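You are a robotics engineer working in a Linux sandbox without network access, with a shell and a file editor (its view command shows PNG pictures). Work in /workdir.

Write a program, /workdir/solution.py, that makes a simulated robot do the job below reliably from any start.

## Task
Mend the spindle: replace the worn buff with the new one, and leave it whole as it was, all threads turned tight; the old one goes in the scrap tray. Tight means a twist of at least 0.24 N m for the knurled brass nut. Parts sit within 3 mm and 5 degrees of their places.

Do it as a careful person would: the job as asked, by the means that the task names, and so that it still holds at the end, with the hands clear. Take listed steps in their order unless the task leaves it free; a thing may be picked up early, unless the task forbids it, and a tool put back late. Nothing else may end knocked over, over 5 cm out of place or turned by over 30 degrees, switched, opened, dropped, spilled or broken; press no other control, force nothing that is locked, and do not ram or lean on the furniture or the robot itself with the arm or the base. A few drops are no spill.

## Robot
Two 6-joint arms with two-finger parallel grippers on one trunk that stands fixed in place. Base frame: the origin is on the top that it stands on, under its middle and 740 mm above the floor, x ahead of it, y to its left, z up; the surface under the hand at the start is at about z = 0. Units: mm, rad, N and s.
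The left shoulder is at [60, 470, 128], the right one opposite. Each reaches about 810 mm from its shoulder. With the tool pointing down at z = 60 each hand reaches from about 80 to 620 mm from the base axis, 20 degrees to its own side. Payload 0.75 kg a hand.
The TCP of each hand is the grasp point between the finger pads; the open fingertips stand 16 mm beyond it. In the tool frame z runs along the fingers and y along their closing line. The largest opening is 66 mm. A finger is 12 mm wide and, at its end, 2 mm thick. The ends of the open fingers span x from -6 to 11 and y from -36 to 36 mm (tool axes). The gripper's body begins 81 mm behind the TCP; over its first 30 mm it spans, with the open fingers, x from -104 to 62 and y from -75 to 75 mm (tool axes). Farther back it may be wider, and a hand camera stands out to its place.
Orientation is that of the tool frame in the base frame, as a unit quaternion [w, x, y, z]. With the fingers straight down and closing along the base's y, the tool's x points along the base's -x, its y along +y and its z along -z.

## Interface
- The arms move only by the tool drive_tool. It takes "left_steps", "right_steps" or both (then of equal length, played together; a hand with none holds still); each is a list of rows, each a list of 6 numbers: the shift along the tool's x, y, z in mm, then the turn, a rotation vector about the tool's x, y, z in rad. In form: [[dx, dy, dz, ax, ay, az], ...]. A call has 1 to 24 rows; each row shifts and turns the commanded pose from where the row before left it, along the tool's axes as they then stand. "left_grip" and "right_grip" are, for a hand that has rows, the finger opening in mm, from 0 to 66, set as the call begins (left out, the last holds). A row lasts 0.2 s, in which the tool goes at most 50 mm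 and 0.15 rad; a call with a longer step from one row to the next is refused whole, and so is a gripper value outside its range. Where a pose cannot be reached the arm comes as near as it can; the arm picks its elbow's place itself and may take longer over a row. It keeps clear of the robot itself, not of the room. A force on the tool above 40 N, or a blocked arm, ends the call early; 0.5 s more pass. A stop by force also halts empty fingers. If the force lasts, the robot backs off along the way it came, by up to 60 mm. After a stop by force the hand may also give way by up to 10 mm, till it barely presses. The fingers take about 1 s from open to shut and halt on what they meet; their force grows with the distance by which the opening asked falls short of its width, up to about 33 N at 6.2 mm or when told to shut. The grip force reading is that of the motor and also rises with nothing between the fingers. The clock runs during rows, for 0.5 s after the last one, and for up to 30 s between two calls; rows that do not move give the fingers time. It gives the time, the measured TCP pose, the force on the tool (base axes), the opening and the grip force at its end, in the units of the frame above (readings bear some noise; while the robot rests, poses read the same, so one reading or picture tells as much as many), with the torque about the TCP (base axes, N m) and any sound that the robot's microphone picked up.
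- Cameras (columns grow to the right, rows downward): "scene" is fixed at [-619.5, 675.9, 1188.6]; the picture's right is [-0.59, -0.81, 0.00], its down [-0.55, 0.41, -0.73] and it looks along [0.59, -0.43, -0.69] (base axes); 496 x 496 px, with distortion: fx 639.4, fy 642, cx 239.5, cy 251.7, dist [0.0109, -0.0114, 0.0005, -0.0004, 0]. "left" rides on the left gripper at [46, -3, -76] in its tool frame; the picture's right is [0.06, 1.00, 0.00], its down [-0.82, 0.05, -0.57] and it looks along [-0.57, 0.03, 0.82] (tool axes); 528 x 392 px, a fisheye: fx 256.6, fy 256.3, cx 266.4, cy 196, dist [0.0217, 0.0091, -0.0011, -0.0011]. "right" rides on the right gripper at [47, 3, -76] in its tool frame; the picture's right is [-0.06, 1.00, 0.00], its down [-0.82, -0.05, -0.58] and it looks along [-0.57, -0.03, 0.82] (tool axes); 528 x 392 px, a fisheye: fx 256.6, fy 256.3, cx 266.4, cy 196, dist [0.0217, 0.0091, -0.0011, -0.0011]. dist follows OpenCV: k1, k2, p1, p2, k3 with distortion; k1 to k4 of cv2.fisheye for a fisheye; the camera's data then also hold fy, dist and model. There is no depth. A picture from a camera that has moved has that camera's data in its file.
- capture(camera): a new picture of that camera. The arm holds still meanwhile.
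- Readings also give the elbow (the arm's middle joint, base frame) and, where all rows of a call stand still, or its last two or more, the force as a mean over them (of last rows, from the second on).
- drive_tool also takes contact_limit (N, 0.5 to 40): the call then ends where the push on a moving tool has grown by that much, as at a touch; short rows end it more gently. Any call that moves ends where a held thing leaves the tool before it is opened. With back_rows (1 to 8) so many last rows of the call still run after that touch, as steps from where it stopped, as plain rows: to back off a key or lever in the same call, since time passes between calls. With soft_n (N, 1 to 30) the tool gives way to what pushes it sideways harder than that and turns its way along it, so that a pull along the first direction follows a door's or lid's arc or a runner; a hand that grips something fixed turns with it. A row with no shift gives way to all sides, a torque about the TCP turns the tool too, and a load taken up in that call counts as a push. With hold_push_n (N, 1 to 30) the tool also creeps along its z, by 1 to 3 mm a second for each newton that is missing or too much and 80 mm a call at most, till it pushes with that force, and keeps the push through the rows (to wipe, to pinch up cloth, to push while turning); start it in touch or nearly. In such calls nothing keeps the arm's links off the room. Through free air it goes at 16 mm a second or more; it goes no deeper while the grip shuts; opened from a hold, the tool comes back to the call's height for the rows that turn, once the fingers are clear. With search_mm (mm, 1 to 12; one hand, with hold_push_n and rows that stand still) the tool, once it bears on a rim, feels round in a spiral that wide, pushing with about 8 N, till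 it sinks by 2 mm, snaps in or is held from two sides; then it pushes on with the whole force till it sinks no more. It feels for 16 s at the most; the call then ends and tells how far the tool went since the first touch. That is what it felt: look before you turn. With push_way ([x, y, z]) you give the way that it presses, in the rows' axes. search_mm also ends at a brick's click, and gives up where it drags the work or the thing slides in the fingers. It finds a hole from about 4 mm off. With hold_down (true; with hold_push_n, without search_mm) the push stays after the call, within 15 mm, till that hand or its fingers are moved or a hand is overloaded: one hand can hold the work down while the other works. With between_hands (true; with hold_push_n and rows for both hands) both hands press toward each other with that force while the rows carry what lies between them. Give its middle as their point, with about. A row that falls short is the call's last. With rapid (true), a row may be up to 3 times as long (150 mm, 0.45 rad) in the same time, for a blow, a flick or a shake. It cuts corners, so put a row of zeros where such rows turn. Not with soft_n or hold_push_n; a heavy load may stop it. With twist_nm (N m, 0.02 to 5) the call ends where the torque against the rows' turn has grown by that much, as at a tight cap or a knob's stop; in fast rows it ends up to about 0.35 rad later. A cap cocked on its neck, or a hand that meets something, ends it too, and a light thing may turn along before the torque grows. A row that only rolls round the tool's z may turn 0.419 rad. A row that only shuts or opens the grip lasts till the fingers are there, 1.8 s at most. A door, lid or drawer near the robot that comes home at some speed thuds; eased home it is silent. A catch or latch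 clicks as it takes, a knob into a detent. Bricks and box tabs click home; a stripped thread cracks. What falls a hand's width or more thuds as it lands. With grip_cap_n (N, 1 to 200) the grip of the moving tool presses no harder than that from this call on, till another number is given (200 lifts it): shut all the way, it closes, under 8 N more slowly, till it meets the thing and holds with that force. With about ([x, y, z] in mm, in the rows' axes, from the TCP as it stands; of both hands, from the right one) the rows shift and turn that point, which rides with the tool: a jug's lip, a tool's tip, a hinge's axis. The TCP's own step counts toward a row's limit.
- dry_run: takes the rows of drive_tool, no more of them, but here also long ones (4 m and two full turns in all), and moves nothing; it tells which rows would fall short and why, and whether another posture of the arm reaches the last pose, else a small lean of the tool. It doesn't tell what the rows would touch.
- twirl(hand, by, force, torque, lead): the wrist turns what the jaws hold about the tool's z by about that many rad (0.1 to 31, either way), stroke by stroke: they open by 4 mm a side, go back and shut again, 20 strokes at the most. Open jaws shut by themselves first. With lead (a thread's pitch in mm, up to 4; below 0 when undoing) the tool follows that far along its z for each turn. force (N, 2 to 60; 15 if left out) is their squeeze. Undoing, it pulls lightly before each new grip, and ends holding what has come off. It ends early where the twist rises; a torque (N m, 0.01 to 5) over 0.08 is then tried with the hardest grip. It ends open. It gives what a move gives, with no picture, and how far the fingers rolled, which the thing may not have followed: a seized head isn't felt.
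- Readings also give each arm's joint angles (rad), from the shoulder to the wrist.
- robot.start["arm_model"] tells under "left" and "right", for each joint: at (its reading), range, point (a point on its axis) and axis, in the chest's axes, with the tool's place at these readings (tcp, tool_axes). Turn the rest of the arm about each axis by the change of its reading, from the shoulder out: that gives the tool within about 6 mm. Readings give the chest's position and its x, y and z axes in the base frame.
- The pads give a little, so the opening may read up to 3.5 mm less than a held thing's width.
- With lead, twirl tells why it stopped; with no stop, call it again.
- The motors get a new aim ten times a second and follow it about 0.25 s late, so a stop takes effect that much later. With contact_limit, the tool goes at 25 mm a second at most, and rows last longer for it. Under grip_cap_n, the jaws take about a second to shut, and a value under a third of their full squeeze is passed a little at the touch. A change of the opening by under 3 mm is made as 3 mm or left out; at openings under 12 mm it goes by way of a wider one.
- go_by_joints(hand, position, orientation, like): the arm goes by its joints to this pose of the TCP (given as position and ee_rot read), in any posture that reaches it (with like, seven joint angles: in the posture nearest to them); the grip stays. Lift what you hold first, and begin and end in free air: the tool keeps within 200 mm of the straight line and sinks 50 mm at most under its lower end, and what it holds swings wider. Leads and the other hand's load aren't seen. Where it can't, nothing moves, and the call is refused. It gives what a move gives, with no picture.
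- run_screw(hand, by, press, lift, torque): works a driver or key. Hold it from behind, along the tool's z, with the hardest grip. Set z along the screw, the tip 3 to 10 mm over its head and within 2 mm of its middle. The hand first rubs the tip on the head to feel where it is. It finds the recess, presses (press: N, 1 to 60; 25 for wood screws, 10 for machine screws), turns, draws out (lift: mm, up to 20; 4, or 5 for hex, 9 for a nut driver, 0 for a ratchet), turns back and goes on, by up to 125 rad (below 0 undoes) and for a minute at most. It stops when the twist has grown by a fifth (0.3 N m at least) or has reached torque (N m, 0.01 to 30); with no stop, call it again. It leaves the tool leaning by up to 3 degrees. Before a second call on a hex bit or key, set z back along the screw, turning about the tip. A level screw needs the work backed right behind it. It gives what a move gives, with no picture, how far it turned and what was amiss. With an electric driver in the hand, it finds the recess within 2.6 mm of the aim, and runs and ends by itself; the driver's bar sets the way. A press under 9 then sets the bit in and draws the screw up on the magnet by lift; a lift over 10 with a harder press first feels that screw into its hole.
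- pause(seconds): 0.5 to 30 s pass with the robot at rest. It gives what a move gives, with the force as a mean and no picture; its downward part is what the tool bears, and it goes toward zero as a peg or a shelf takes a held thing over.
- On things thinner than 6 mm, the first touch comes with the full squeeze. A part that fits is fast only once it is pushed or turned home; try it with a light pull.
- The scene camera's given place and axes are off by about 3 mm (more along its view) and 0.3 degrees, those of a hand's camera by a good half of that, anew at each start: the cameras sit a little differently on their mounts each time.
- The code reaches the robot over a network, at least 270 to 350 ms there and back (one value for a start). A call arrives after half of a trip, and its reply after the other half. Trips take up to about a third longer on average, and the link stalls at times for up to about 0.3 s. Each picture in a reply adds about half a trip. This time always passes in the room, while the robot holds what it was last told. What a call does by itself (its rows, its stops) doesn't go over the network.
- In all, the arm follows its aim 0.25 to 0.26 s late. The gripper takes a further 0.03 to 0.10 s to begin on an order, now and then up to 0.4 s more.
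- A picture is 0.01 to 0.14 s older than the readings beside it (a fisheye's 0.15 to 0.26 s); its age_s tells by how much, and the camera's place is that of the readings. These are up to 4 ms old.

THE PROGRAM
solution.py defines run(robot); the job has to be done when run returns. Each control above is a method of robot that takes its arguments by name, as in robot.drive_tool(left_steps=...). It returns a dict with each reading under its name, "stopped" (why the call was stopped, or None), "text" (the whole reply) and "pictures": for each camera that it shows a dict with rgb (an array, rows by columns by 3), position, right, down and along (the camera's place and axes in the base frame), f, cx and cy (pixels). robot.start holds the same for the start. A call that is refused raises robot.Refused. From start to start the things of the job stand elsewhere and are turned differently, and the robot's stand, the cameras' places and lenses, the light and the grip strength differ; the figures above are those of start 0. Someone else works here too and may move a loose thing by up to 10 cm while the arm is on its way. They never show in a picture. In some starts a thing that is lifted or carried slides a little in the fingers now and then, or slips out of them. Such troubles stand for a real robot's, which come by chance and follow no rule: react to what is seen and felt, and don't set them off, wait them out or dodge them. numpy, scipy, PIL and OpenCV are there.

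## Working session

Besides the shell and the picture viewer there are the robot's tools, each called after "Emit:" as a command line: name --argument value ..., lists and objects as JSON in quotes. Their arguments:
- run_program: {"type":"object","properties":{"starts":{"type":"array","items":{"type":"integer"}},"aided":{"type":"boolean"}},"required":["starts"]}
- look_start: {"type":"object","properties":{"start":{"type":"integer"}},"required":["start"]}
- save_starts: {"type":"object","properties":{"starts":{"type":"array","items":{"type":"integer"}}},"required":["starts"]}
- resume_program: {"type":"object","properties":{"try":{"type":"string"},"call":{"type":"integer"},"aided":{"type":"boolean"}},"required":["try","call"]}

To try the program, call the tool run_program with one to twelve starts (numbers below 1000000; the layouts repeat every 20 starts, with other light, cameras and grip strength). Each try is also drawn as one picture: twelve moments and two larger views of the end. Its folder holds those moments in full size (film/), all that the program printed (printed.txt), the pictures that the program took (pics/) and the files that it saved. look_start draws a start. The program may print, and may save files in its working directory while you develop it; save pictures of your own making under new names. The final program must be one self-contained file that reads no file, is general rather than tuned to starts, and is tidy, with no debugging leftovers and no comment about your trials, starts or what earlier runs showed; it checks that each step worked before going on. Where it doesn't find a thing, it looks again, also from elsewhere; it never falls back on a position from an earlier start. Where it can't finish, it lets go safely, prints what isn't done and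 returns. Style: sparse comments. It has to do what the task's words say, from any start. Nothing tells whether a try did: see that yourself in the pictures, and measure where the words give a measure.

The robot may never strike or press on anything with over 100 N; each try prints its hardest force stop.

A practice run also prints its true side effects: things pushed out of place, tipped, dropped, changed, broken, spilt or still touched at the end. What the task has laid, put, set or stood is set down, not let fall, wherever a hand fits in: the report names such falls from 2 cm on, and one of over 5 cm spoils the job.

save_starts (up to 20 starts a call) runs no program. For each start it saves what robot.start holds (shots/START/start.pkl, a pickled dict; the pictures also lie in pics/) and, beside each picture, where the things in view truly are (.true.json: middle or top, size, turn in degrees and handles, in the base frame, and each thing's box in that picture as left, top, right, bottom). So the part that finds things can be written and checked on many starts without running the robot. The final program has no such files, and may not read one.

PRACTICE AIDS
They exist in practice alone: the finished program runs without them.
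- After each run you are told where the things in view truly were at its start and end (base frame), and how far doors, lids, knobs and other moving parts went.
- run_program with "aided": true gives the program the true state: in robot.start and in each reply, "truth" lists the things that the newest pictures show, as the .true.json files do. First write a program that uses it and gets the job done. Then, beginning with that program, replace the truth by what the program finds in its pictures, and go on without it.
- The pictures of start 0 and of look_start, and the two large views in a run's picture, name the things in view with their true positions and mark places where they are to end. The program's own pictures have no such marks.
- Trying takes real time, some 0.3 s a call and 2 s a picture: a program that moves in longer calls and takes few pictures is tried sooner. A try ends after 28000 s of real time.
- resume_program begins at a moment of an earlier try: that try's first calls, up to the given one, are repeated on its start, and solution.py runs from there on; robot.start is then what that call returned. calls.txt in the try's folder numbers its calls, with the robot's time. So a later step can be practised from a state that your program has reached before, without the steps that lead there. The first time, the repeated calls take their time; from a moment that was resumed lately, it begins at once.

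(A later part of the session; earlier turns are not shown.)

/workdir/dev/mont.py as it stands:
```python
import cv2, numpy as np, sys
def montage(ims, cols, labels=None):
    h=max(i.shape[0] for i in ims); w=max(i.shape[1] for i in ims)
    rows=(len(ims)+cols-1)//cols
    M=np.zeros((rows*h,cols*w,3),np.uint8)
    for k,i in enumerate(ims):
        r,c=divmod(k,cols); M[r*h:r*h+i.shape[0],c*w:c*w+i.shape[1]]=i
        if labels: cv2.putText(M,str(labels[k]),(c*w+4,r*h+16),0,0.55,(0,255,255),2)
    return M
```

View /workdir/view/a.png

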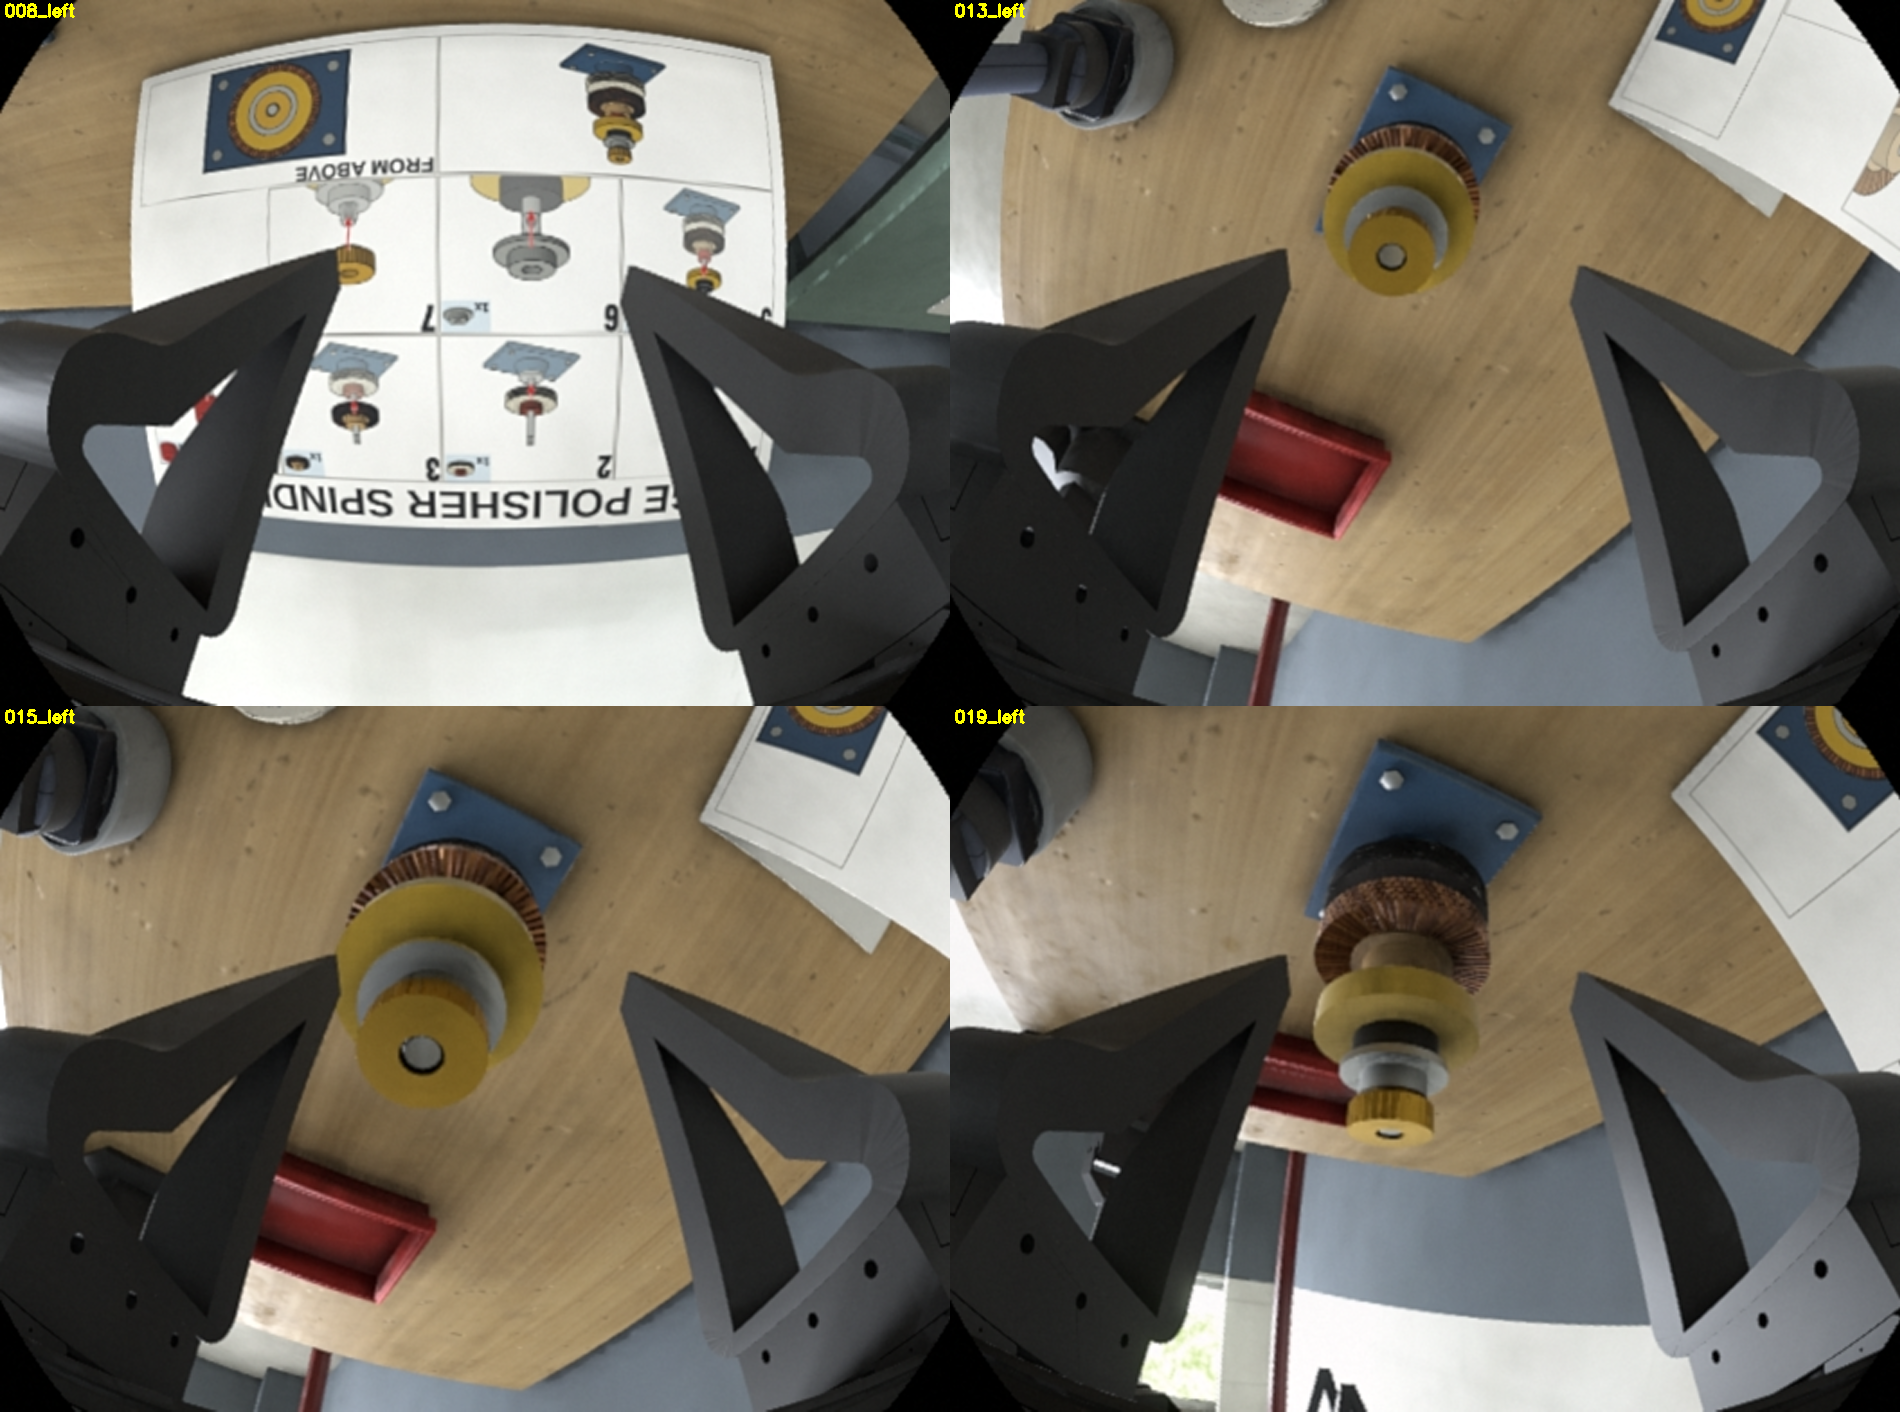

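View /workdir/view/b.png

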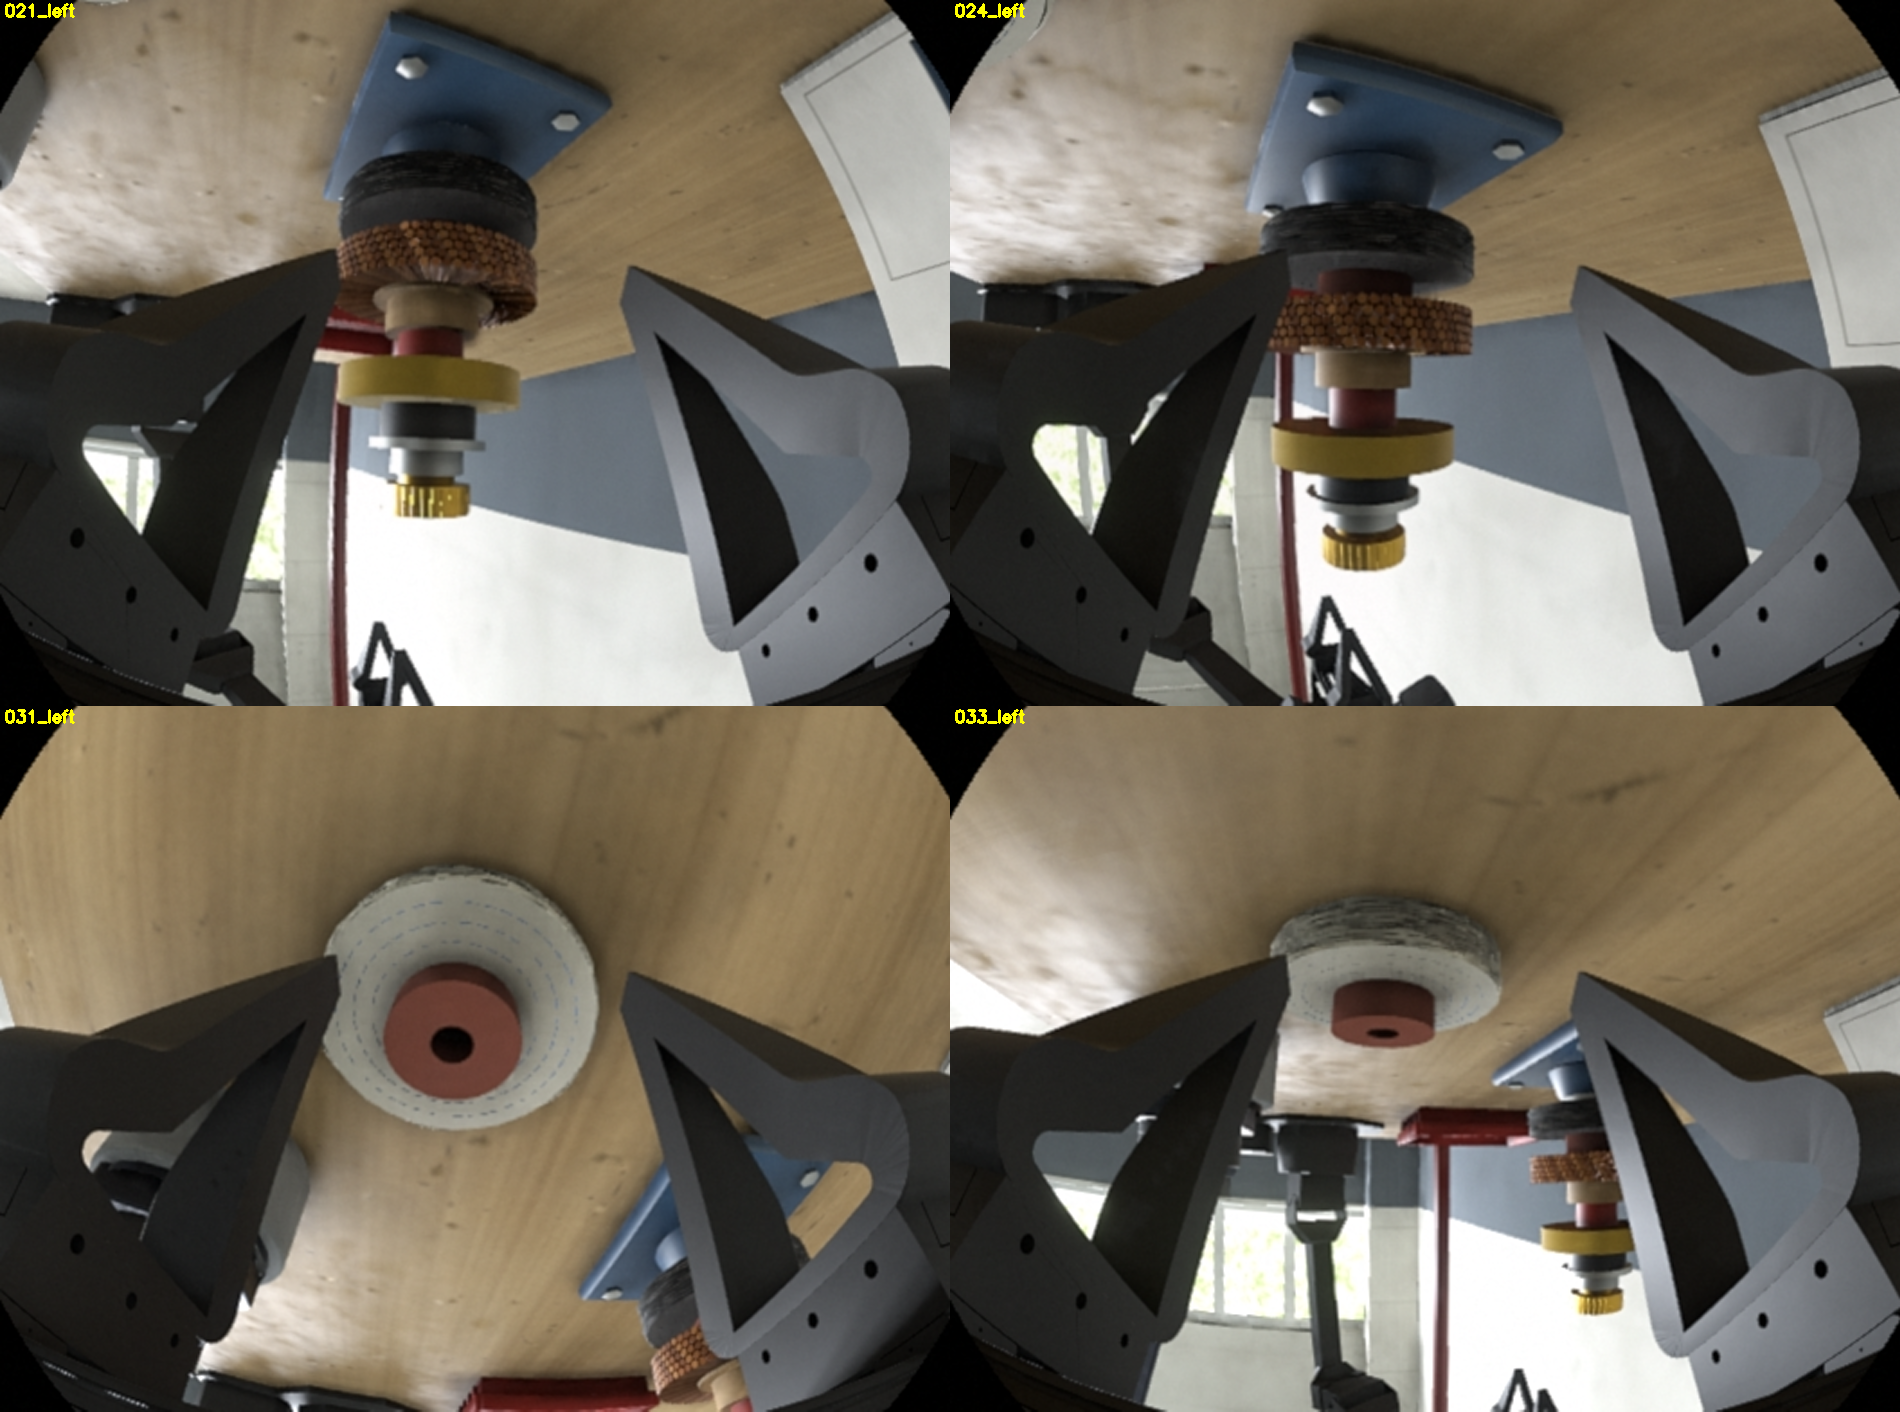

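```bash
cd /workdir; cat > dev/kin.py <<'E'
import numpy as np
from scipy.spatial.transform import Rotation as Rot
def rv(v): return Rot.from_rotvec(v).as_matrix()
def logR(R): return Rot.from_matrix(R).as_rotvec()
def T(R,p):
    M=np.eye(4); M[:3,:3]=R; M[:3,3]=p; return M
def inv(M): return T(M[:3,:3].T,-M[:3,:3].T@M[:3,3])
def read_pose(r,h):
    q=r[h+'_ee_rot']
    return T(Rot.from_quat([q[1],q[2],q[3],q[0]]).as_matrix(),r[h+'_position'])
J=[0,1,3,4,5,6]
class Kin:
    def __init__(s,start,h):
        m=start['arm_model'][h]
        C=np.array(start['chest axes']).T; c=np.array(start['chest position'])
        s.q0=np.array(m['at'])[J]; s.lim=np.array(m['range'])[J]
        s.pt=np.array(m['point'])[J]@C.T+c
        ax=np.array(m['axis'])[J]@C.T; s.ax=ax/np.linalg.norm(ax,axis=1)[:,None]
        s.T0=T(Rot.from_matrix(C@np.array(m['tool_axes']).T).as_matrix(),C@np.array(m['tcp'])+c)
    def fk(s,q,jac=False):
        M=np.eye(4); A=[];P=[]
        for a,p,d in zip(s.ax,s.pt,q-s.q0):
            A.append(M[:3,:3]@a); P.append(M[:3,:3]@p+M[:3,3])
            R=rv(a*d); M=M@T(R,p-R@p)
        M=M@s.T0
        if not jac: return M
        A=np.array(A);P=np.array(P)
        return M,np.vstack([np.cross(A,M[:3,3]-P).T,A.T])
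    def ik(s,M,q):
        q=np.array(q,float)
        W=np.array([1,1,1,200,200,200.])
        for i in range(60):
            F,Jm=s.fk(q,True)
            e=np.r_[M[:3,3]-F[:3,3],logR(M[:3,:3]@F[:3,:3].T)]*W
            if np.linalg.norm(e)<1e-3: break
            Jw=Jm*W[:,None]
            dq=np.linalg.solve(Jw.T@Jw+np.eye(6)*4,Jw.T@e)
            q=np.clip(q+dq*min(1,0.3/np.abs(dq).max()),s.lim[:,0],s.lim[:,1])
        return q,np.linalg.norm(e)
E
cat > solution.py <<'E'
import sys; sys.path.insert(0,'/workdir/dev')
import numpy as np, pickle
from kin import *
np.set_printoptions(suppress=True,precision=2,linewidth=200)
DOWN=np.diag([-1.,1,-1])
def ori(yaw,pitch):
    return Rot.from_euler('z',yaw,degrees=True).as_matrix()@Rot.from_euler('y',-pitch,degrees=True).as_matrix()@DOWN
def rows(A,B,step=35,turn=0.12):
    p0,R0,p1,R1=A[:3,3],A[:3,:3],B[:3,3],B[:3,:3]
    w=logR(R0.T@R1)
    n=int(max(1,np.ceil(np.linalg.norm(p1-p0)/step),np.ceil(np.linalg.norm(w)/turn)))
    out=[];R=R0
    for i in range(n):
        out.append([*map(float,R.T@(p1-p0)/n),*map(float,w/n)]); R=R@rv(w/n)
    return out
def run(robot):
    r=robot.start; h='left'
    K=Kin(r,h); cmd=read_pose(r,h); log=[]
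    def go(M,cap=False,**k):
        nonlocal r,cmd
        r=robot.drive_tool(left_steps=rows(cmd,M),**k); cmd=M
        rep('go',cap)
    def rep(tag,cap=False):
        q=np.array(r[h+'_joint angles'])[J]; P=read_pose(r,h)
        qm,_=K.ik(P,q); qc,_=K.ik(cmd,q)
        print(tag,r['clock'],'err',P[:3,3]-cmd[:3,3],'dq(mrad)',np.round((qm-qc)*1000,1),'fk',np.round((qm-q)*1000,1),'F',r['left_wrist_force'],r['left_moment'],r['stopped'])
        pic=robot.capture(camera=h)['pictures'][h] if cap else None
        log.append(dict(r=r,cmd=cmd,qc=qc,qm=qm,pic=pic))
    M0=T(ori(-67,45),[235,60,150])
    go(T(ori(-40,20),[250,200,250]))
    go(M0,True)
    for i in range(4):
        r=robot.pause(seconds=1+i); rep('pause')
    for ax in [np.array([0,0,1.]),np.array([0.92,0.39,0]),np.array([0.39,-.92,0])]:
        print('axis',ax)
        for k,d in enumerate([2,4,6,8,10,12,14,12,10,8,6,4,2,0,-2,-4,-6,-8,-6,-4,-2,0]):
            M=M0.copy(); M[:3,3]+=ax*d; go(M,k%3==0)
    pickle.dump(log,open('log.pkl','wb'))
E
```

```text
(no output)
```

Emit:
run_program --starts '[0]'

```text
start 0: the program ran to its end; ended at 99 s after 97 calls; force stops 0; side effects: none; picture: runs/003_start0/film.png
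truly, at the start (base frame, mm): buff middle [104.0, 108.0, 16.0], turned -61.0 degrees; round horsehair brush middle [260.0, 0.0, 88.0], turned -90.0 degrees; felt burnisher middle [260.0, 0.0, 134.0], turned -90.0 degrees; clamping flange middle [260.0, 0.0, 155.0], turned -90.0 degrees; knurled brass nut middle [260.0, 0.0, 170.0], turned -90.0 degrees; worn buff middle [260.0, 0.0, 56.0], turned -90.0 degrees; scrap tray top [270.0, -330.0, 4.0], turned -90.0 degrees; leaflet middle [445.0, 340.0, 133.0], turned -86.0 degrees; scrap tray middle [270.0, -330.0, 18.0], turned -90.0 degrees
truly, at the end (base frame, mm): buff middle [104.0, 108.0, 16.0], turned -61.0 degrees; round horsehair brush middle [260.0, 0.0, 88.0], turned -90.0 degrees; spindle spacer middle [260.0, 0.0, 112.0], turned -90.0 degrees; felt burnisher middle [260.0, 0.0, 134.0], turned -90.0 degrees; clamping flange middle [260.0, 0.0, 155.0], turned -90.0 degrees; knurled brass nut middle [260.0, 0.0, 170.0], turned -90.0 degrees; worn buff middle [260.0, 0.0, 56.0], turned -90.0 degrees; scrap tray top [270.0, -330.0, 4.0], turned -90.0 degrees; leaflet middle [445.0, 340.0, 133.0], turned -86.0 degrees; scrap tray middle [270.0, -330.0, 18.0], turned -90.0 degrees
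38 -5.8 ] dq(mrad) [  2.9  -0.2  12.7 -38.2   5.2  26. ] fk [ 0.2 -0.8  0.  -0.3  1.6  0.6] F [-0.7, 3.1, -1.3] [-0.06, -0.04, 0.0] None
go 81.5 err [ 0.22  2.14 -5.3 ] dq(mrad) [  2.8   6.5   2.9 -37.9   8.4  25.7] fk [ 0.1 -0.3 -0.5  0.1  1.6  0.1] F [-0.1, -0.2, 0.8] [0.1, 0.01, -0.05] None
go 82.5 err [ 1.2  0.3 -5.3] dq(mrad) [  3.3  12.4  -3.1 -44.6   6.6  33.6] fk [ 0.5 -0.4  0.7 -0.5  0.7  0.9] F [1.1, -1.9, 0.2] [0.06, 0.02, -0.04] None
go 83.6 err [ 1.18  0.36 -7.7 ] dq(mrad) [  2.2  17.6  -3.6 -36.6   8.5  25.3] fk [-0.6 -1.4  0.4  7.5  1.6 -7.4] F [1.7, -3.6, -0.7] [0.08, 0.02, -0.03] None
go 85.1 err [ 1.06  0.52 -8.5 ] dq(mrad) [  2.7  18.9  -3.4 -39.5   9.6  28.3] fk [-0.1 -0.2 -1.2  4.7  2.5 -5.5] F [2.5, -4.0, -0.2] [0.08, 0.03, -0.01] None
go 86.1 err [ 1.44 -0.42 -8.1 ] dq(mrad) [  2.9  20.8  -5.4 -40.5   6.8  31.1] fk [ 0.  -1.5  0.9  3.8 -1.3 -2.9] F [2.1, -4.0, 0.0] [0.05, -0.03, -0.05] None
go 87.2 err [ 0.62  0.34 -8.3 ] dq(mrad) [  4.6  18.2  -1.7 -46.    6.4  38.6] fk [ 1.7 -1.2  0.7 -3.6 -0.6  4.6] F [1.0, -4.0, 0.1] [0.07, 0.04, 0.02] None
go 88.7 err [ 1.  -0.5 -8.2] dq(mrad) [  2.9  21.   -5.6 -33.6   7.8  26.6] fk [ 0.  -1.5 -1.   3.8  1.9 -4.5] F [0.6, -4.7, -0.3] [0.06, 0.06, 0.03] None
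go 89.7 err [ 0.68 -0.04 -8.1 ] dq(mrad) [  3.3  19.2  -3.7 -34.6   7.8  27.9] fk [ 0.4 -0.5 -1.1  0.9  0.9 -1.3] F [0.8, -3.8, 0.0] [0.04, 0.02, 0.05] None
go 90.7 err [ 0.56  0.02 -8.4 ] dq(mrad) [  3.6  19.5  -2.7 -35.5   6.5  29. ] fk [ 0.7 -1.4 -0.1  2.1  0.8 -0.3] F [0.4, -4.6, -1.1] [0.07, 0.03, 0.01] None
go 92.2 err [ 0.84 -0.42 -7.2 ] dq(mrad) [  4.   18.4  -4.1 -39.9   5.8  30.1] fk [ 1.   0.3  0.5 -1.3 -0.8  0.7] F [2.8, -4.6, 0.0] [0.03, 0.02, 0.03] None
go 93.3 err [ 1.02 -0.66 -7.4 ] dq(mrad) [  4.2  20.2  -6.7 -41.8   9.1  31.8] fk [ 1.2 -0.1 -0.1 -3.1  1.8  0.3] F [2.0, -4.4, -0.1] [0.05, 0.02, -0.02] None
go 94.3 err [ 0.24  1.08 -7.3 ] dq(mrad) [  3.9  14.    0.4 -39.6   7.4  32.7] fk [ 0.9 -0.1 -2.  -1.9  1.9  3.3] F [-0.1, -2.0, 0.3] [0.06, 0.03, 0.06] None
go 95.8 err [-0.54  3.02 -7.2 ] dq(mrad) [  3.8   7.3   7.5 -39.2   6.9  32.2] fk [ 0.8 -0.6 -1.8 -3.6  2.2  2.9] F [-0.7, 0.6, 0.1] [0.05, 0.02, 0.04] None
go 96.8 err [-1.02  4.76 -7.  ] dq(mrad) [  3.    1.4  13.5 -37.2   6.9  29.7] fk [ 0.  -0.3 -1.  -1.7  3.   2.5] F [-1.3, 3.0, -0.1] [-0.01, 0.02, -0.01] None
go 97.9 err [-0.8  4.4 -6.7] dq(mrad) [  3.1   1.7  13.1 -39.8   4.8  30.8] fk [ 0.2  0.2 -1.4 -4.3  1.8  3.7] F [-0.8, 3.7, 0.1] [-0.04, 0.01, 0.02] None
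```

```bash
cd /workdir; d=$(ls -d runs/* | tail -1); cut -c1-200 $d/printed.txt | sed 's/  */ /g; s/fk \[[^]]*\]//; s/None//'; head -3 $d/printed.txt
```

```text
go 2.5 err [-1.6 1. 1.5] dq(mrad) [ 9.1 -1.1 -4.9 -10.7 14. 6.8]  F [0.2, 0.1, 2.1] [0.03, 0.02, -0.09] 
go 4.5 err [ 3.4 2.6 -0.2] dq(mrad) [ -3.7 -1.3 -1.8 -41. 10.8 27.2]  F [0.0, -0.3, 1.3] [0.05, 0.05, 0.02] 
pause 6.8 err [ 3. 2.1 -1.8] dq(mrad) [ -3.2 1.9 1.4 -36.6 2.7 23. ]  F [0.2, -0.1, 2.1] [0.06, 0.02, -0.03] 
pause 9.6 err [ 2.6 2.3 -2.4] dq(mrad) [ -2.2 1.8 3.8 -39. 0.5 26.1]  F [0.1, 0.5, 1.5] [0.06, 0.01, 0.0] 
pause 13.5 err [ 2.6 2.5 -3. ] dq(mrad) [ -3.3 2.8 3.6 -32.3 2.3 18.8]  F [0.4, 0.2, 1.5] [0.05, 0.02, -0.02] 
pause 18.3 err [ 2.2 2.9 -3.9] dq(mrad) [ -2.5 3.1 5.6 -34.6 1.9 20.3]  F [0.5, -0.1, 1.2] [0.07, -0.04, -0.01] 
axis [0. 0. 1.]
go 19.3 err [ 2.1 3.4 -6.6] dq(mrad) [ -2.6 7.1 8.4 -34.9 0.5 22.7]  F [-0.2, 1.8, -0.5] [-0.07, -0.02, -0.05] 
go 20.9 err [ 1.9 3.9 -9.1] dq(mrad) [ -2.1 10.7 10.4 -38.2 1.1 25.2]  F [-0.4, 2.6, -0.7] [-0.03, -0.04, -0.03] 
go 21.9 err [ 1.1 4.9 -11.8] dq(mrad) [ -1.4 12.3 16. -36.9 -1. 24.1]  F [1.3, 2.3, -2.0] [-0.06, -0.03, -0.01] 
go 22.9 err [ 1.3 4.6 -13. ] dq(mrad) [ -0.2 16. 14.4 -45. 0.6 31.7]  F [0.1, 1.4, -2.7] [-0.03, -0.05, -0.03] 
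go 24.4 err [ 1.3 4.2 -13.9] dq(mrad) [ -0.4 18.8 13.8 -40.8 0. 27.9]  F [-0.6, 0.7, -3.6] [-0.06, -0.03, -0.04] 
go 25.5 err [ 1.5 3.9 -14.8] dq(mrad) [ -1.6 21.5 12.9 -32.6 0. 18.1]  F [0.5, -0.1, -2.6] [-0.05, -0.04, -0.05] 
go 26.5 err [ 1.1 3.9 -15.4] dq(mrad) [ -0.4 22.2 13.4 -34.3 0.6 23.4]  F [-0.7, 0.0, -3.1] [-0.06, -0.04, -0.01] 
go 28.0 err [ 1.6 3.8 -12.6] dq(mrad) [ -1.2 18.5 8. -35.9 8.1 24. ]  F [0.6, 0.1, -1.6] [0.06, 0.03, -0.02] 
go 29.0 err [ 2.2 2.4 -9.2] dq(mrad) [ -1.7 15.5 4.4 -33.4 3.9 21.1]  F [0.8, -1.8, -1.1] [0.09, 0.0, 0.0] 
go 30.0 err [ 2.4 1.9 -6.2] dq(mrad) [ -2. 11.2 0.9 -31.9 6. 21.5]  F [0.9, -2.2, 0.1] [0.04, 0.0, 0.03] 
go 31.6 err [ 2.5 1.4 -3.8] dq(mrad) [ -1.8 8.3 -2.8 -31.6 9.1 22.1]  F [2.4, -1.7, 1.3] [0.04, 0.06, 0.0] 
go 32.6 err [ 2.5 0.8 -1.8] dq(mrad) [ -0.3 5.8 -5.1 -38.9 9.4 31.5]  F [0.9, -1.1, 1.8] [0.07, 0.04, 0.04] 
go 33.6 err [ 2.5 1.3 -0.8] dq(mrad) [ -0.3 2.1 -2.9 -43. 7.6 32.1]  F [1.5, -1.7, 0.9] [0.06, 0.0, -0.02] 
go 35.1 err [2.5 1. 1. ] dq(mrad) [ -1.2 -0.3 -6. -35.1 11.4 23.6]  F [0.7, -1.0, 1.9] [0.07, 0.02, -0.02] 
go 36.2 err [2. 1.5 0.6] dq(mrad) [ -0.4 -1.8 -2.9 -38.1 9.8 27.1]  F [1.4, -1.4, 2.6] [0.09, 0.02, -0.02] 
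go 37.2 err [2.3 1.5 0.2] dq(mrad) [ -1.3 -0.8 -2.5 -36.9 8.4 25.4]  F [-0.3, 0.9, 2.2] [0.04, 0.06, 0.01] 
go 38.7 err [2.3 1.3 0. ] dq(mrad) [ 0.7 0.4 -3.7 -51.6 9.8 42.9]  F [0.3, -0.7, 1.3] [0.09, 0.0, -0.02] 
go 39.8 err [2.6 1. 0.2] dq(mrad) [ 0.2 1.2 -5.5 -51.4 10.7 42.5]  F [-0.2, 0.3, 3.3] [0.1, 0.0, -0.03] 
go 40.8 err [ 2.3 1.3 -2.4] dq(mrad) [ 0.7 4.5 0.7 -52.9 1.4 44.2]  F [-0.6, 0.6, 0.2] [-0.06, -0.04, 0.0] 
go 42.3 err [ 1.6 2.4 -5.7] dq(mrad) [ -1.1 8. 3.8 -34. 4.3 25.7]  F [-1.4, 0.2, -0.5] [-0.05, -0.01, 0.0] 
go 43.3 err [ 1.2 2.9 -8.4] dq(mrad) [ 0.1 11.9 6.3 -38.9 4.1 30.2]  F [-1.2, 1.6, -1.5] [-0.07, 0.01, 0.03] 
go 44.3 err [ 0.5 3.7 -11.1] dq(mrad) [ 0. 14.7 9.8 -32.2 4.5 23.8]  F [-0.2, -0.5, -2.4] [-0.04, -0.06, 0.01] 
axis [0.92 0.39 0. ]
go 46.0 err [ -1.74 2.52 -10.6 ] dq(mrad) [ 7.3 13.9 10.3 -44.4 1.9 38.2]  F [-0.6, -0.1, -1.3] [-0.03, 0.0, 0.03] 
go 47.6 err [ -1.68 2.24 -10.4 ] dq(mrad) [ 7.5 14.3 9. -45.3 2.5 39.2]  F [-1.1, -1.0, -1.9] [-0.03, 0.0, 0.04] 
go 48.6 err [ -2.22 2.06 -10.1 ] dq(mrad) [ 7.7 13.7 8.3 -37.8 4.2 33.1]  F [-0.8, 0.8, -0.8] [-0.04, -0.03, 0.09] 
go 49.6 err [ -1.96 2.18 -10. ] dq(mrad) [ 8.4 13.4 8.6 -48.6 3.3 42.8]  F [-1.2, 0.1, -1.7] [-0.06, -0.02, 0.01] 
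go 51.2 err [-1.8 2.4 -9.6] dq(mrad) [ 6.6 12. 9.2 -39.7 2.9 33.6]  F [-1.2, 0.2, -2.0] [-0.06, -0.03, 0.05] 
go 52.2 err [-2.34 2.12 -9.6 ] dq(mrad) [ 8. 12.4 7.9 -40.5 5.2 35.6]  F [-1.4, -0.2, -2.2] [-0.06, 0.0, 0.04] 
go 53.4 err [-2.48 2.34 -9.3 ] dq(mrad) [ 8.1 11.1 8.3 -41.5 5.8 36.6]  F [-0.8, 0.4, -2.5] [-0.05, -0.01, 0.01] 
go 54.9 err [ 0.66 3.52 -9.1 ] dq(mrad) [ 0.5 11.3 7.9 -40.4 5.2 28. ]  F [0.7, 0.1, -0.6] [0.03, 0.01, -0.04] 
go 55.9 err [ 2.9 4.4 -9. ] dq(mrad) [ -6.7 11.6 7. -27. 6.4 12.7]  F [1.1, 0.7, -0.4] [0.05, 0.05, -0.02] 
go 57.0 err [ 2.44 3.88 -9. ] dq(mrad) [ -4.6 12.5 6.1 -31. 6.6 18.2]  F [1.1, 0.2, -1.3] [0.06, 0.05, 0.0] 
go 58.5 err [ 2.08 3.66 -8.9 ] dq(mrad) [ -3.3 12.4 5.7 -33.4 7.1 21.5]  F [0.7, 0.2, -1.3] [0.02, 0.03, -0.04] 
go 59.5 err [ 2.22 3.74 -8.7 ] dq(mrad) [ -2.4 12.1 5. -41.8 8.9 31.2]  F [1.6, -0.7, -0.9] [0.09, 0.03, -0.05] 
go 60.5 err [ 3.26 4.22 -8.5 ] dq(mrad) [ -6.2 11.7 4.7 -32.5 9.8 19.6]  F [1.4, 0.4, -1.6] [0.07, 0.04, -0.05] 
go 62.0 err [ 3. 3.6 -8.4] dq(mrad) [ -5.6 12.3 5.1 -27.9 6.2 13.3]  F [-0.1, 0.1, -0.3] [0.05, 0.01, -0.04] 
go 63.0 err [ 2.74 3.58 -8.3 ] dq(mrad) [ -4.2 11.9 5.1 -33.8 7.1 22.7]  F [1.0, -0.6, -1.5] [0.04, 0.0, -0.03] 
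go 64.0 err [ 2.78 3.26 -8. ] dq(mrad) [ -3.5 11.9 5.1 -37. 5.2 24.8]  F [1.5, -0.6, -0.4] [0.1, 0.01, -0.02] 
go 65.5 err [ 3.52 3.54 -7.8 ] dq(mrad) [ -6.1 11.6 4.7 -30.3 5.9 16.6]  F [0.8, -1.0, -0.7] [0.04, -0.04, -0.04] 
go 66.6 err [ 3.16 3.32 -7.8 ] dq(mrad) [ -5.2 11.9 4.2 -29.4 6.8 15. ]  F [0.7, 0.8, -0.1] [0.02, 0.0, -0.04] 
go 67.6 err [ 0.72 2.14 -7.4 ] dq(mrad) [ 1.6 11.6 3. -35.2 7.9 29.6]  F [-0.6, 0.1, -0.8] [0.01, -0.03, 0.02] 
go 69.2 err [-1.72 1.26 -7.3 ] dq(mrad) [ 8.2 10.7 4.7 -41.7 5.3 37.5]  F [0.1, -1.0, -1.1] [0.09, 0.04, 0.02] 
go 70.2 err [-0.86 1.38 -7.2 ] dq(mrad) [ 5.5 11.2 3.8 -36. 5.4 30. ]  F [-0.6, 0.4, 0.6] [0.06, 0.02, 0.03] 
go 71.2 err [-1.1 1.3 -7.3] dq(mrad) [ 6.3 11.2 4.1 -38.5 4.8 33. ]  F [-0.8, -1.3, -0.3] [0.03, 0.03, 0.01] 
axis [ 0.39 -0.92 0. ]
go 72.7 err [-1.28 3.24 -6.9 ] dq(mrad) [ 4.4 4.8 9.9 -33.9 5.3 27.1]  F [-1.6, 1.4, 1.0] [0.08, 0.05, 0.07] 
go 74.2 err [-1.46 3.88 -6.9 ] dq(mrad) [ 4.1 2.8 12.3 -33.1 5. 26.2]  F [-1.8, 4.8, 0.0] [0.01, 0.06, -0.01] 
go 75.3 err [-1.24 3.82 -6.2 ] dq(mrad) [ 3.1 1.5 12.5 -29.2 3.5 22. ]  F [-1.8, 3.2, -0.5] [-0.04, 0.02, 0.02] 
go 76.3 err [-1.12 3.96 -5.6 ] dq(mrad) [ 3.3 0.3 11.3 -33.1 6.2 24.1]  F [-1.4, 3.9, -1.6] [-0.06, 0.01, 0.04] 
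go 78.0 err [-0.9 4. -5.8] dq(mrad) [ 3.8 0.8 11.6 -40.5 5.4 29. ]  F [-1.2, 2.7, -0.5] [-0.04, -0.01, -0.04] 
go 79.0 err [-0.88 4.04 -6.2 ] dq(mrad) [ 3.7 1.3 12.5 -40.2 4. 28.6]  F [-1.1, 3.7, 0.2] [-0.06, 0.0, 0.0] 
go 80.0 err [-0.76 4.38 -5.8 ] dq(mrad) [ 2.9 -0.2 12.7 -38.2 5.2 26. ]  F [-0.7, 3.1, -1.3] [-0.06, -0.04, 0.0] 
go 81.5 err [ 0.22 2.14 -5.3 ] dq(mrad) [ 2.8 6.5 2.9 -37.9 8.4 25.7]  F [-0.1, -0.2, 0.8] [0.1, 0.01, -0.05] 
go 82.5 err [ 1.2 0.3 -5.3] dq(mrad) [ 3.3 12.4 -3.1 -44.6 6.6 33.6]  F [1.1, -1.9, 0.2] [0.06, 0.02, -0.04] 
go 83.6 err [ 1.18 0.36 -7.7 ] dq(mrad) [ 2.2 17.6 -3.6 -36.6 8.5 25.3]  F [1.7, -3.6, -0.7] [0.08, 0.02, -0.03] 
go 85.1 err [ 1.06 0.52 -8.5 ] dq(mrad) [ 2.7 18.9 -3.4 -39.5 9.6 28.3]  F [2.5, -4.0, -0.2] [0.08, 0.03, -0.01] 
go 86.1 err [ 1.44 -0.42 -8.1 ] dq(mrad) [ 2.9 20.8 -5.4 -40.5 6.8 31.1]  F [2.1, -4.0, 0.0] [0.05, -0.03, -0.05] 
go 87.2 err [ 0.62 0.34 -8.3 ] dq(mrad) [ 4.6 18.2 -1.7 -46. 6.4 38.6]  F [1.0, -4.0, 0.1] [0.07, 0.04, 0.02] 
go 88.7 err [ 1. -0.5 -8.2] dq(mrad) [ 2.9 21. -5.6 -33.6 7.8 26.6]  F [0.6, -4.7, -0.3] [0.06, 0.06, 0.03] 
go 89.7 err [ 0.68 -0.04 -8.1 ] dq(mrad) [ 3.3 19.2 -3.7 -34.6 7.8 27.9]  F [0.8, -3.8, 0.0] [0.04, 0.02, 0.05] 
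go 90.7 err [ 0.56 0.02 -8.4 ] dq(mrad) [ 3.6 19.5 -2.7 -35.5 6.5 29. ]  F [0.4, -4.6, -1.1] [0.07, 0.03, 0.01] 
go 92.2 err [ 0.84 -0.42 -7.2 ] dq(mrad) [ 4. 18.4 -4.1 -39.9 5.8 30.1]  F [2.8, -4.6, 0.0] [0.03, 0.02, 0.03] 
go 93.3 err [ 1.02 -0.66 -7.4 ] dq(mrad) [ 4.2 20.2 -6.7 -41.8 9.1 31.8]  F [2.0, -4.4, -0.1] [0.05, 0.02, -0.02] 
go 94.3 err [ 0.24 1.08 -7.3 ] dq(mrad) [ 3.9 14. 0.4 -39.6 7.4 32.7]  F [-0.1, -2.0, 0.3] [0.06, 0.03, 0.06] 
go 95.8 err [-0.54 3.02 -7.2 ] dq(mrad) [ 3.8 7.3 7.5 -39.2 6.9 32.2]  F [-0.7, 0.6, 0.1] [0.05, 0.02, 0.04] 
go 96.8 err [-1.02 4.76 -7. ] dq(mrad) [ 3. 1.4 13.5 -37.2 6.9 29.7]  F [-1.3, 3.0, -0.1] [-0.01, 0.02, -0.01] 
go 97.9 err [-0.8 4.4 -6.7] dq(mrad) [ 3.1 1.7 13.1 -39.8 4.8 30.8]  F [-0.8, 3.7, 0.1] [-0.04, 0.01, 0.02] 
go 2.5 err [-1.6  1.   1.5] dq(mrad) [  9.1  -1.1  -4.9 -10.7  14.    6.8] fk [-0.6 -0.2 -2.1  0.5  1.4 -0.8] F [0.2, 0.1, 2.1] [0.03, 0.02, -0.09] None
go 4.5 err [ 3.4  2.6 -0.2] dq(mrad) [ -3.7  -1.3  -1.8 -41.   10.8  27.2] fk [ 0.4 -0.8  0.7 -0.5  0.9  1.1] F [0.0, -0.3, 1.3] [0.05, 0.05, 0.02] None
pause 6.8 err [ 3.   2.1 -1.8] dq(mrad) [ -3.2   1.9   1.4 -36.6   2.7  23. ] fk [ 0.9 -0.6  1.  -1.1 -0.2  2.9] F [0.2, -0.1, 2.1] [0.06, 0.02, -0.03] None
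```

```bash
cd /workdir
cat > dev/geo.py <<'E'
import numpy as np, cv2, json
from kin import *
class Cam:
    def __init__(s,pic):
        s.rgb=pic['rgb']; s.f=np.array([pic['f'],pic.get('fy',pic['f'])]); s.c=np.array([pic['cx'],pic['cy']])
        s.k=np.array(pic.get('dist',[0]*5),float); s.fish=pic.get('model')=='fisheye'
        s.T=T(Rot.from_matrix(np.array([pic['right'],pic['down'],pic['along']]).T).as_matrix(),pic['position'])
    def px(s,P):
        P=np.asarray(P,float); k=s.k
        if s.fish:
            r=np.hypot(P[...,0],P[...,1])+1e-9; t=np.arctan2(r,P[...,2]); t2=t*t
            xy=P[...,:2]*(t*(1+t2*(k[0]+t2*(k[1]+t2*(k[2]+t2*k[3]))))/r)[...,None]
        else:
            z=np.maximum(P[...,2],1e-3); x,y=P[...,0]/z,P[...,1]/z; r2=np.minimum(x*x+y*y,2.0)
            g=1+r2*(k[0]+r2*(k[1]+r2*k[4]))
            xy=np.stack([x*g+2*k[2]*x*y+k[3]*(r2+2*x*x),y*g+k[2]*(r2+2*y*y)+2*k[3]*x*y],-1)
        return xy*s.f+s.c
    def ray(s,uv):
        uv=np.asarray(uv,float); xy=(uv-s.c)/s.f; k=s.k
        if s.fish:
            d=np.hypot(xy[...,0],xy[...,1])+1e-9; t=d.copy()
            for i in range(6):
                t2=t*t; t=d/(1+t2*(k[0]+t2*(k[1]+t2*(k[2]+t2*k[3]))))
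            return np.concatenate([xy*(np.sin(t)/d)[...,None],np.cos(t)[...,None]],-1)
        one=np.ones(xy.shape[:-1]+(1,)); p=xy.copy()
        for i in range(5): p=p+(uv-s.px(np.concatenate([p,one],-1)))/s.f
        v=np.concatenate([p,one],-1); return v/np.linalg.norm(v,axis=-1,keepdims=True)
def load(fn):
    d=json.load(open(fn[:-4]+'.json')); d['rgb']=cv2.imread(fn)[...,::-1].copy(); return d
def app(M,P): return np.asarray(P)@M[:3,:3].T+M[:3,3]
E
python3 - <<'E'
import sys; sys.path.insert(0,'dev')
import cv2, numpy as np
a=cv2.imread('runs/002_start0/pics/024_left.png')[10:330,150:350]
b=cv2.imread('runs/002_start0/pics/015_left.png')[20:240,170:340]
c=cv2.imread('runs/002_start0/pics/021_left.png')[0:300,170:350]
from mont import montage
f=lambda i:cv2.resize(i,None,fx=3.5,fy=3.5,interpolation=cv2.INTER_CUBIC)
cv2.imwrite('view/a.png',montage([f(a),f(c)],2))
E
```

```text
(no output)
```

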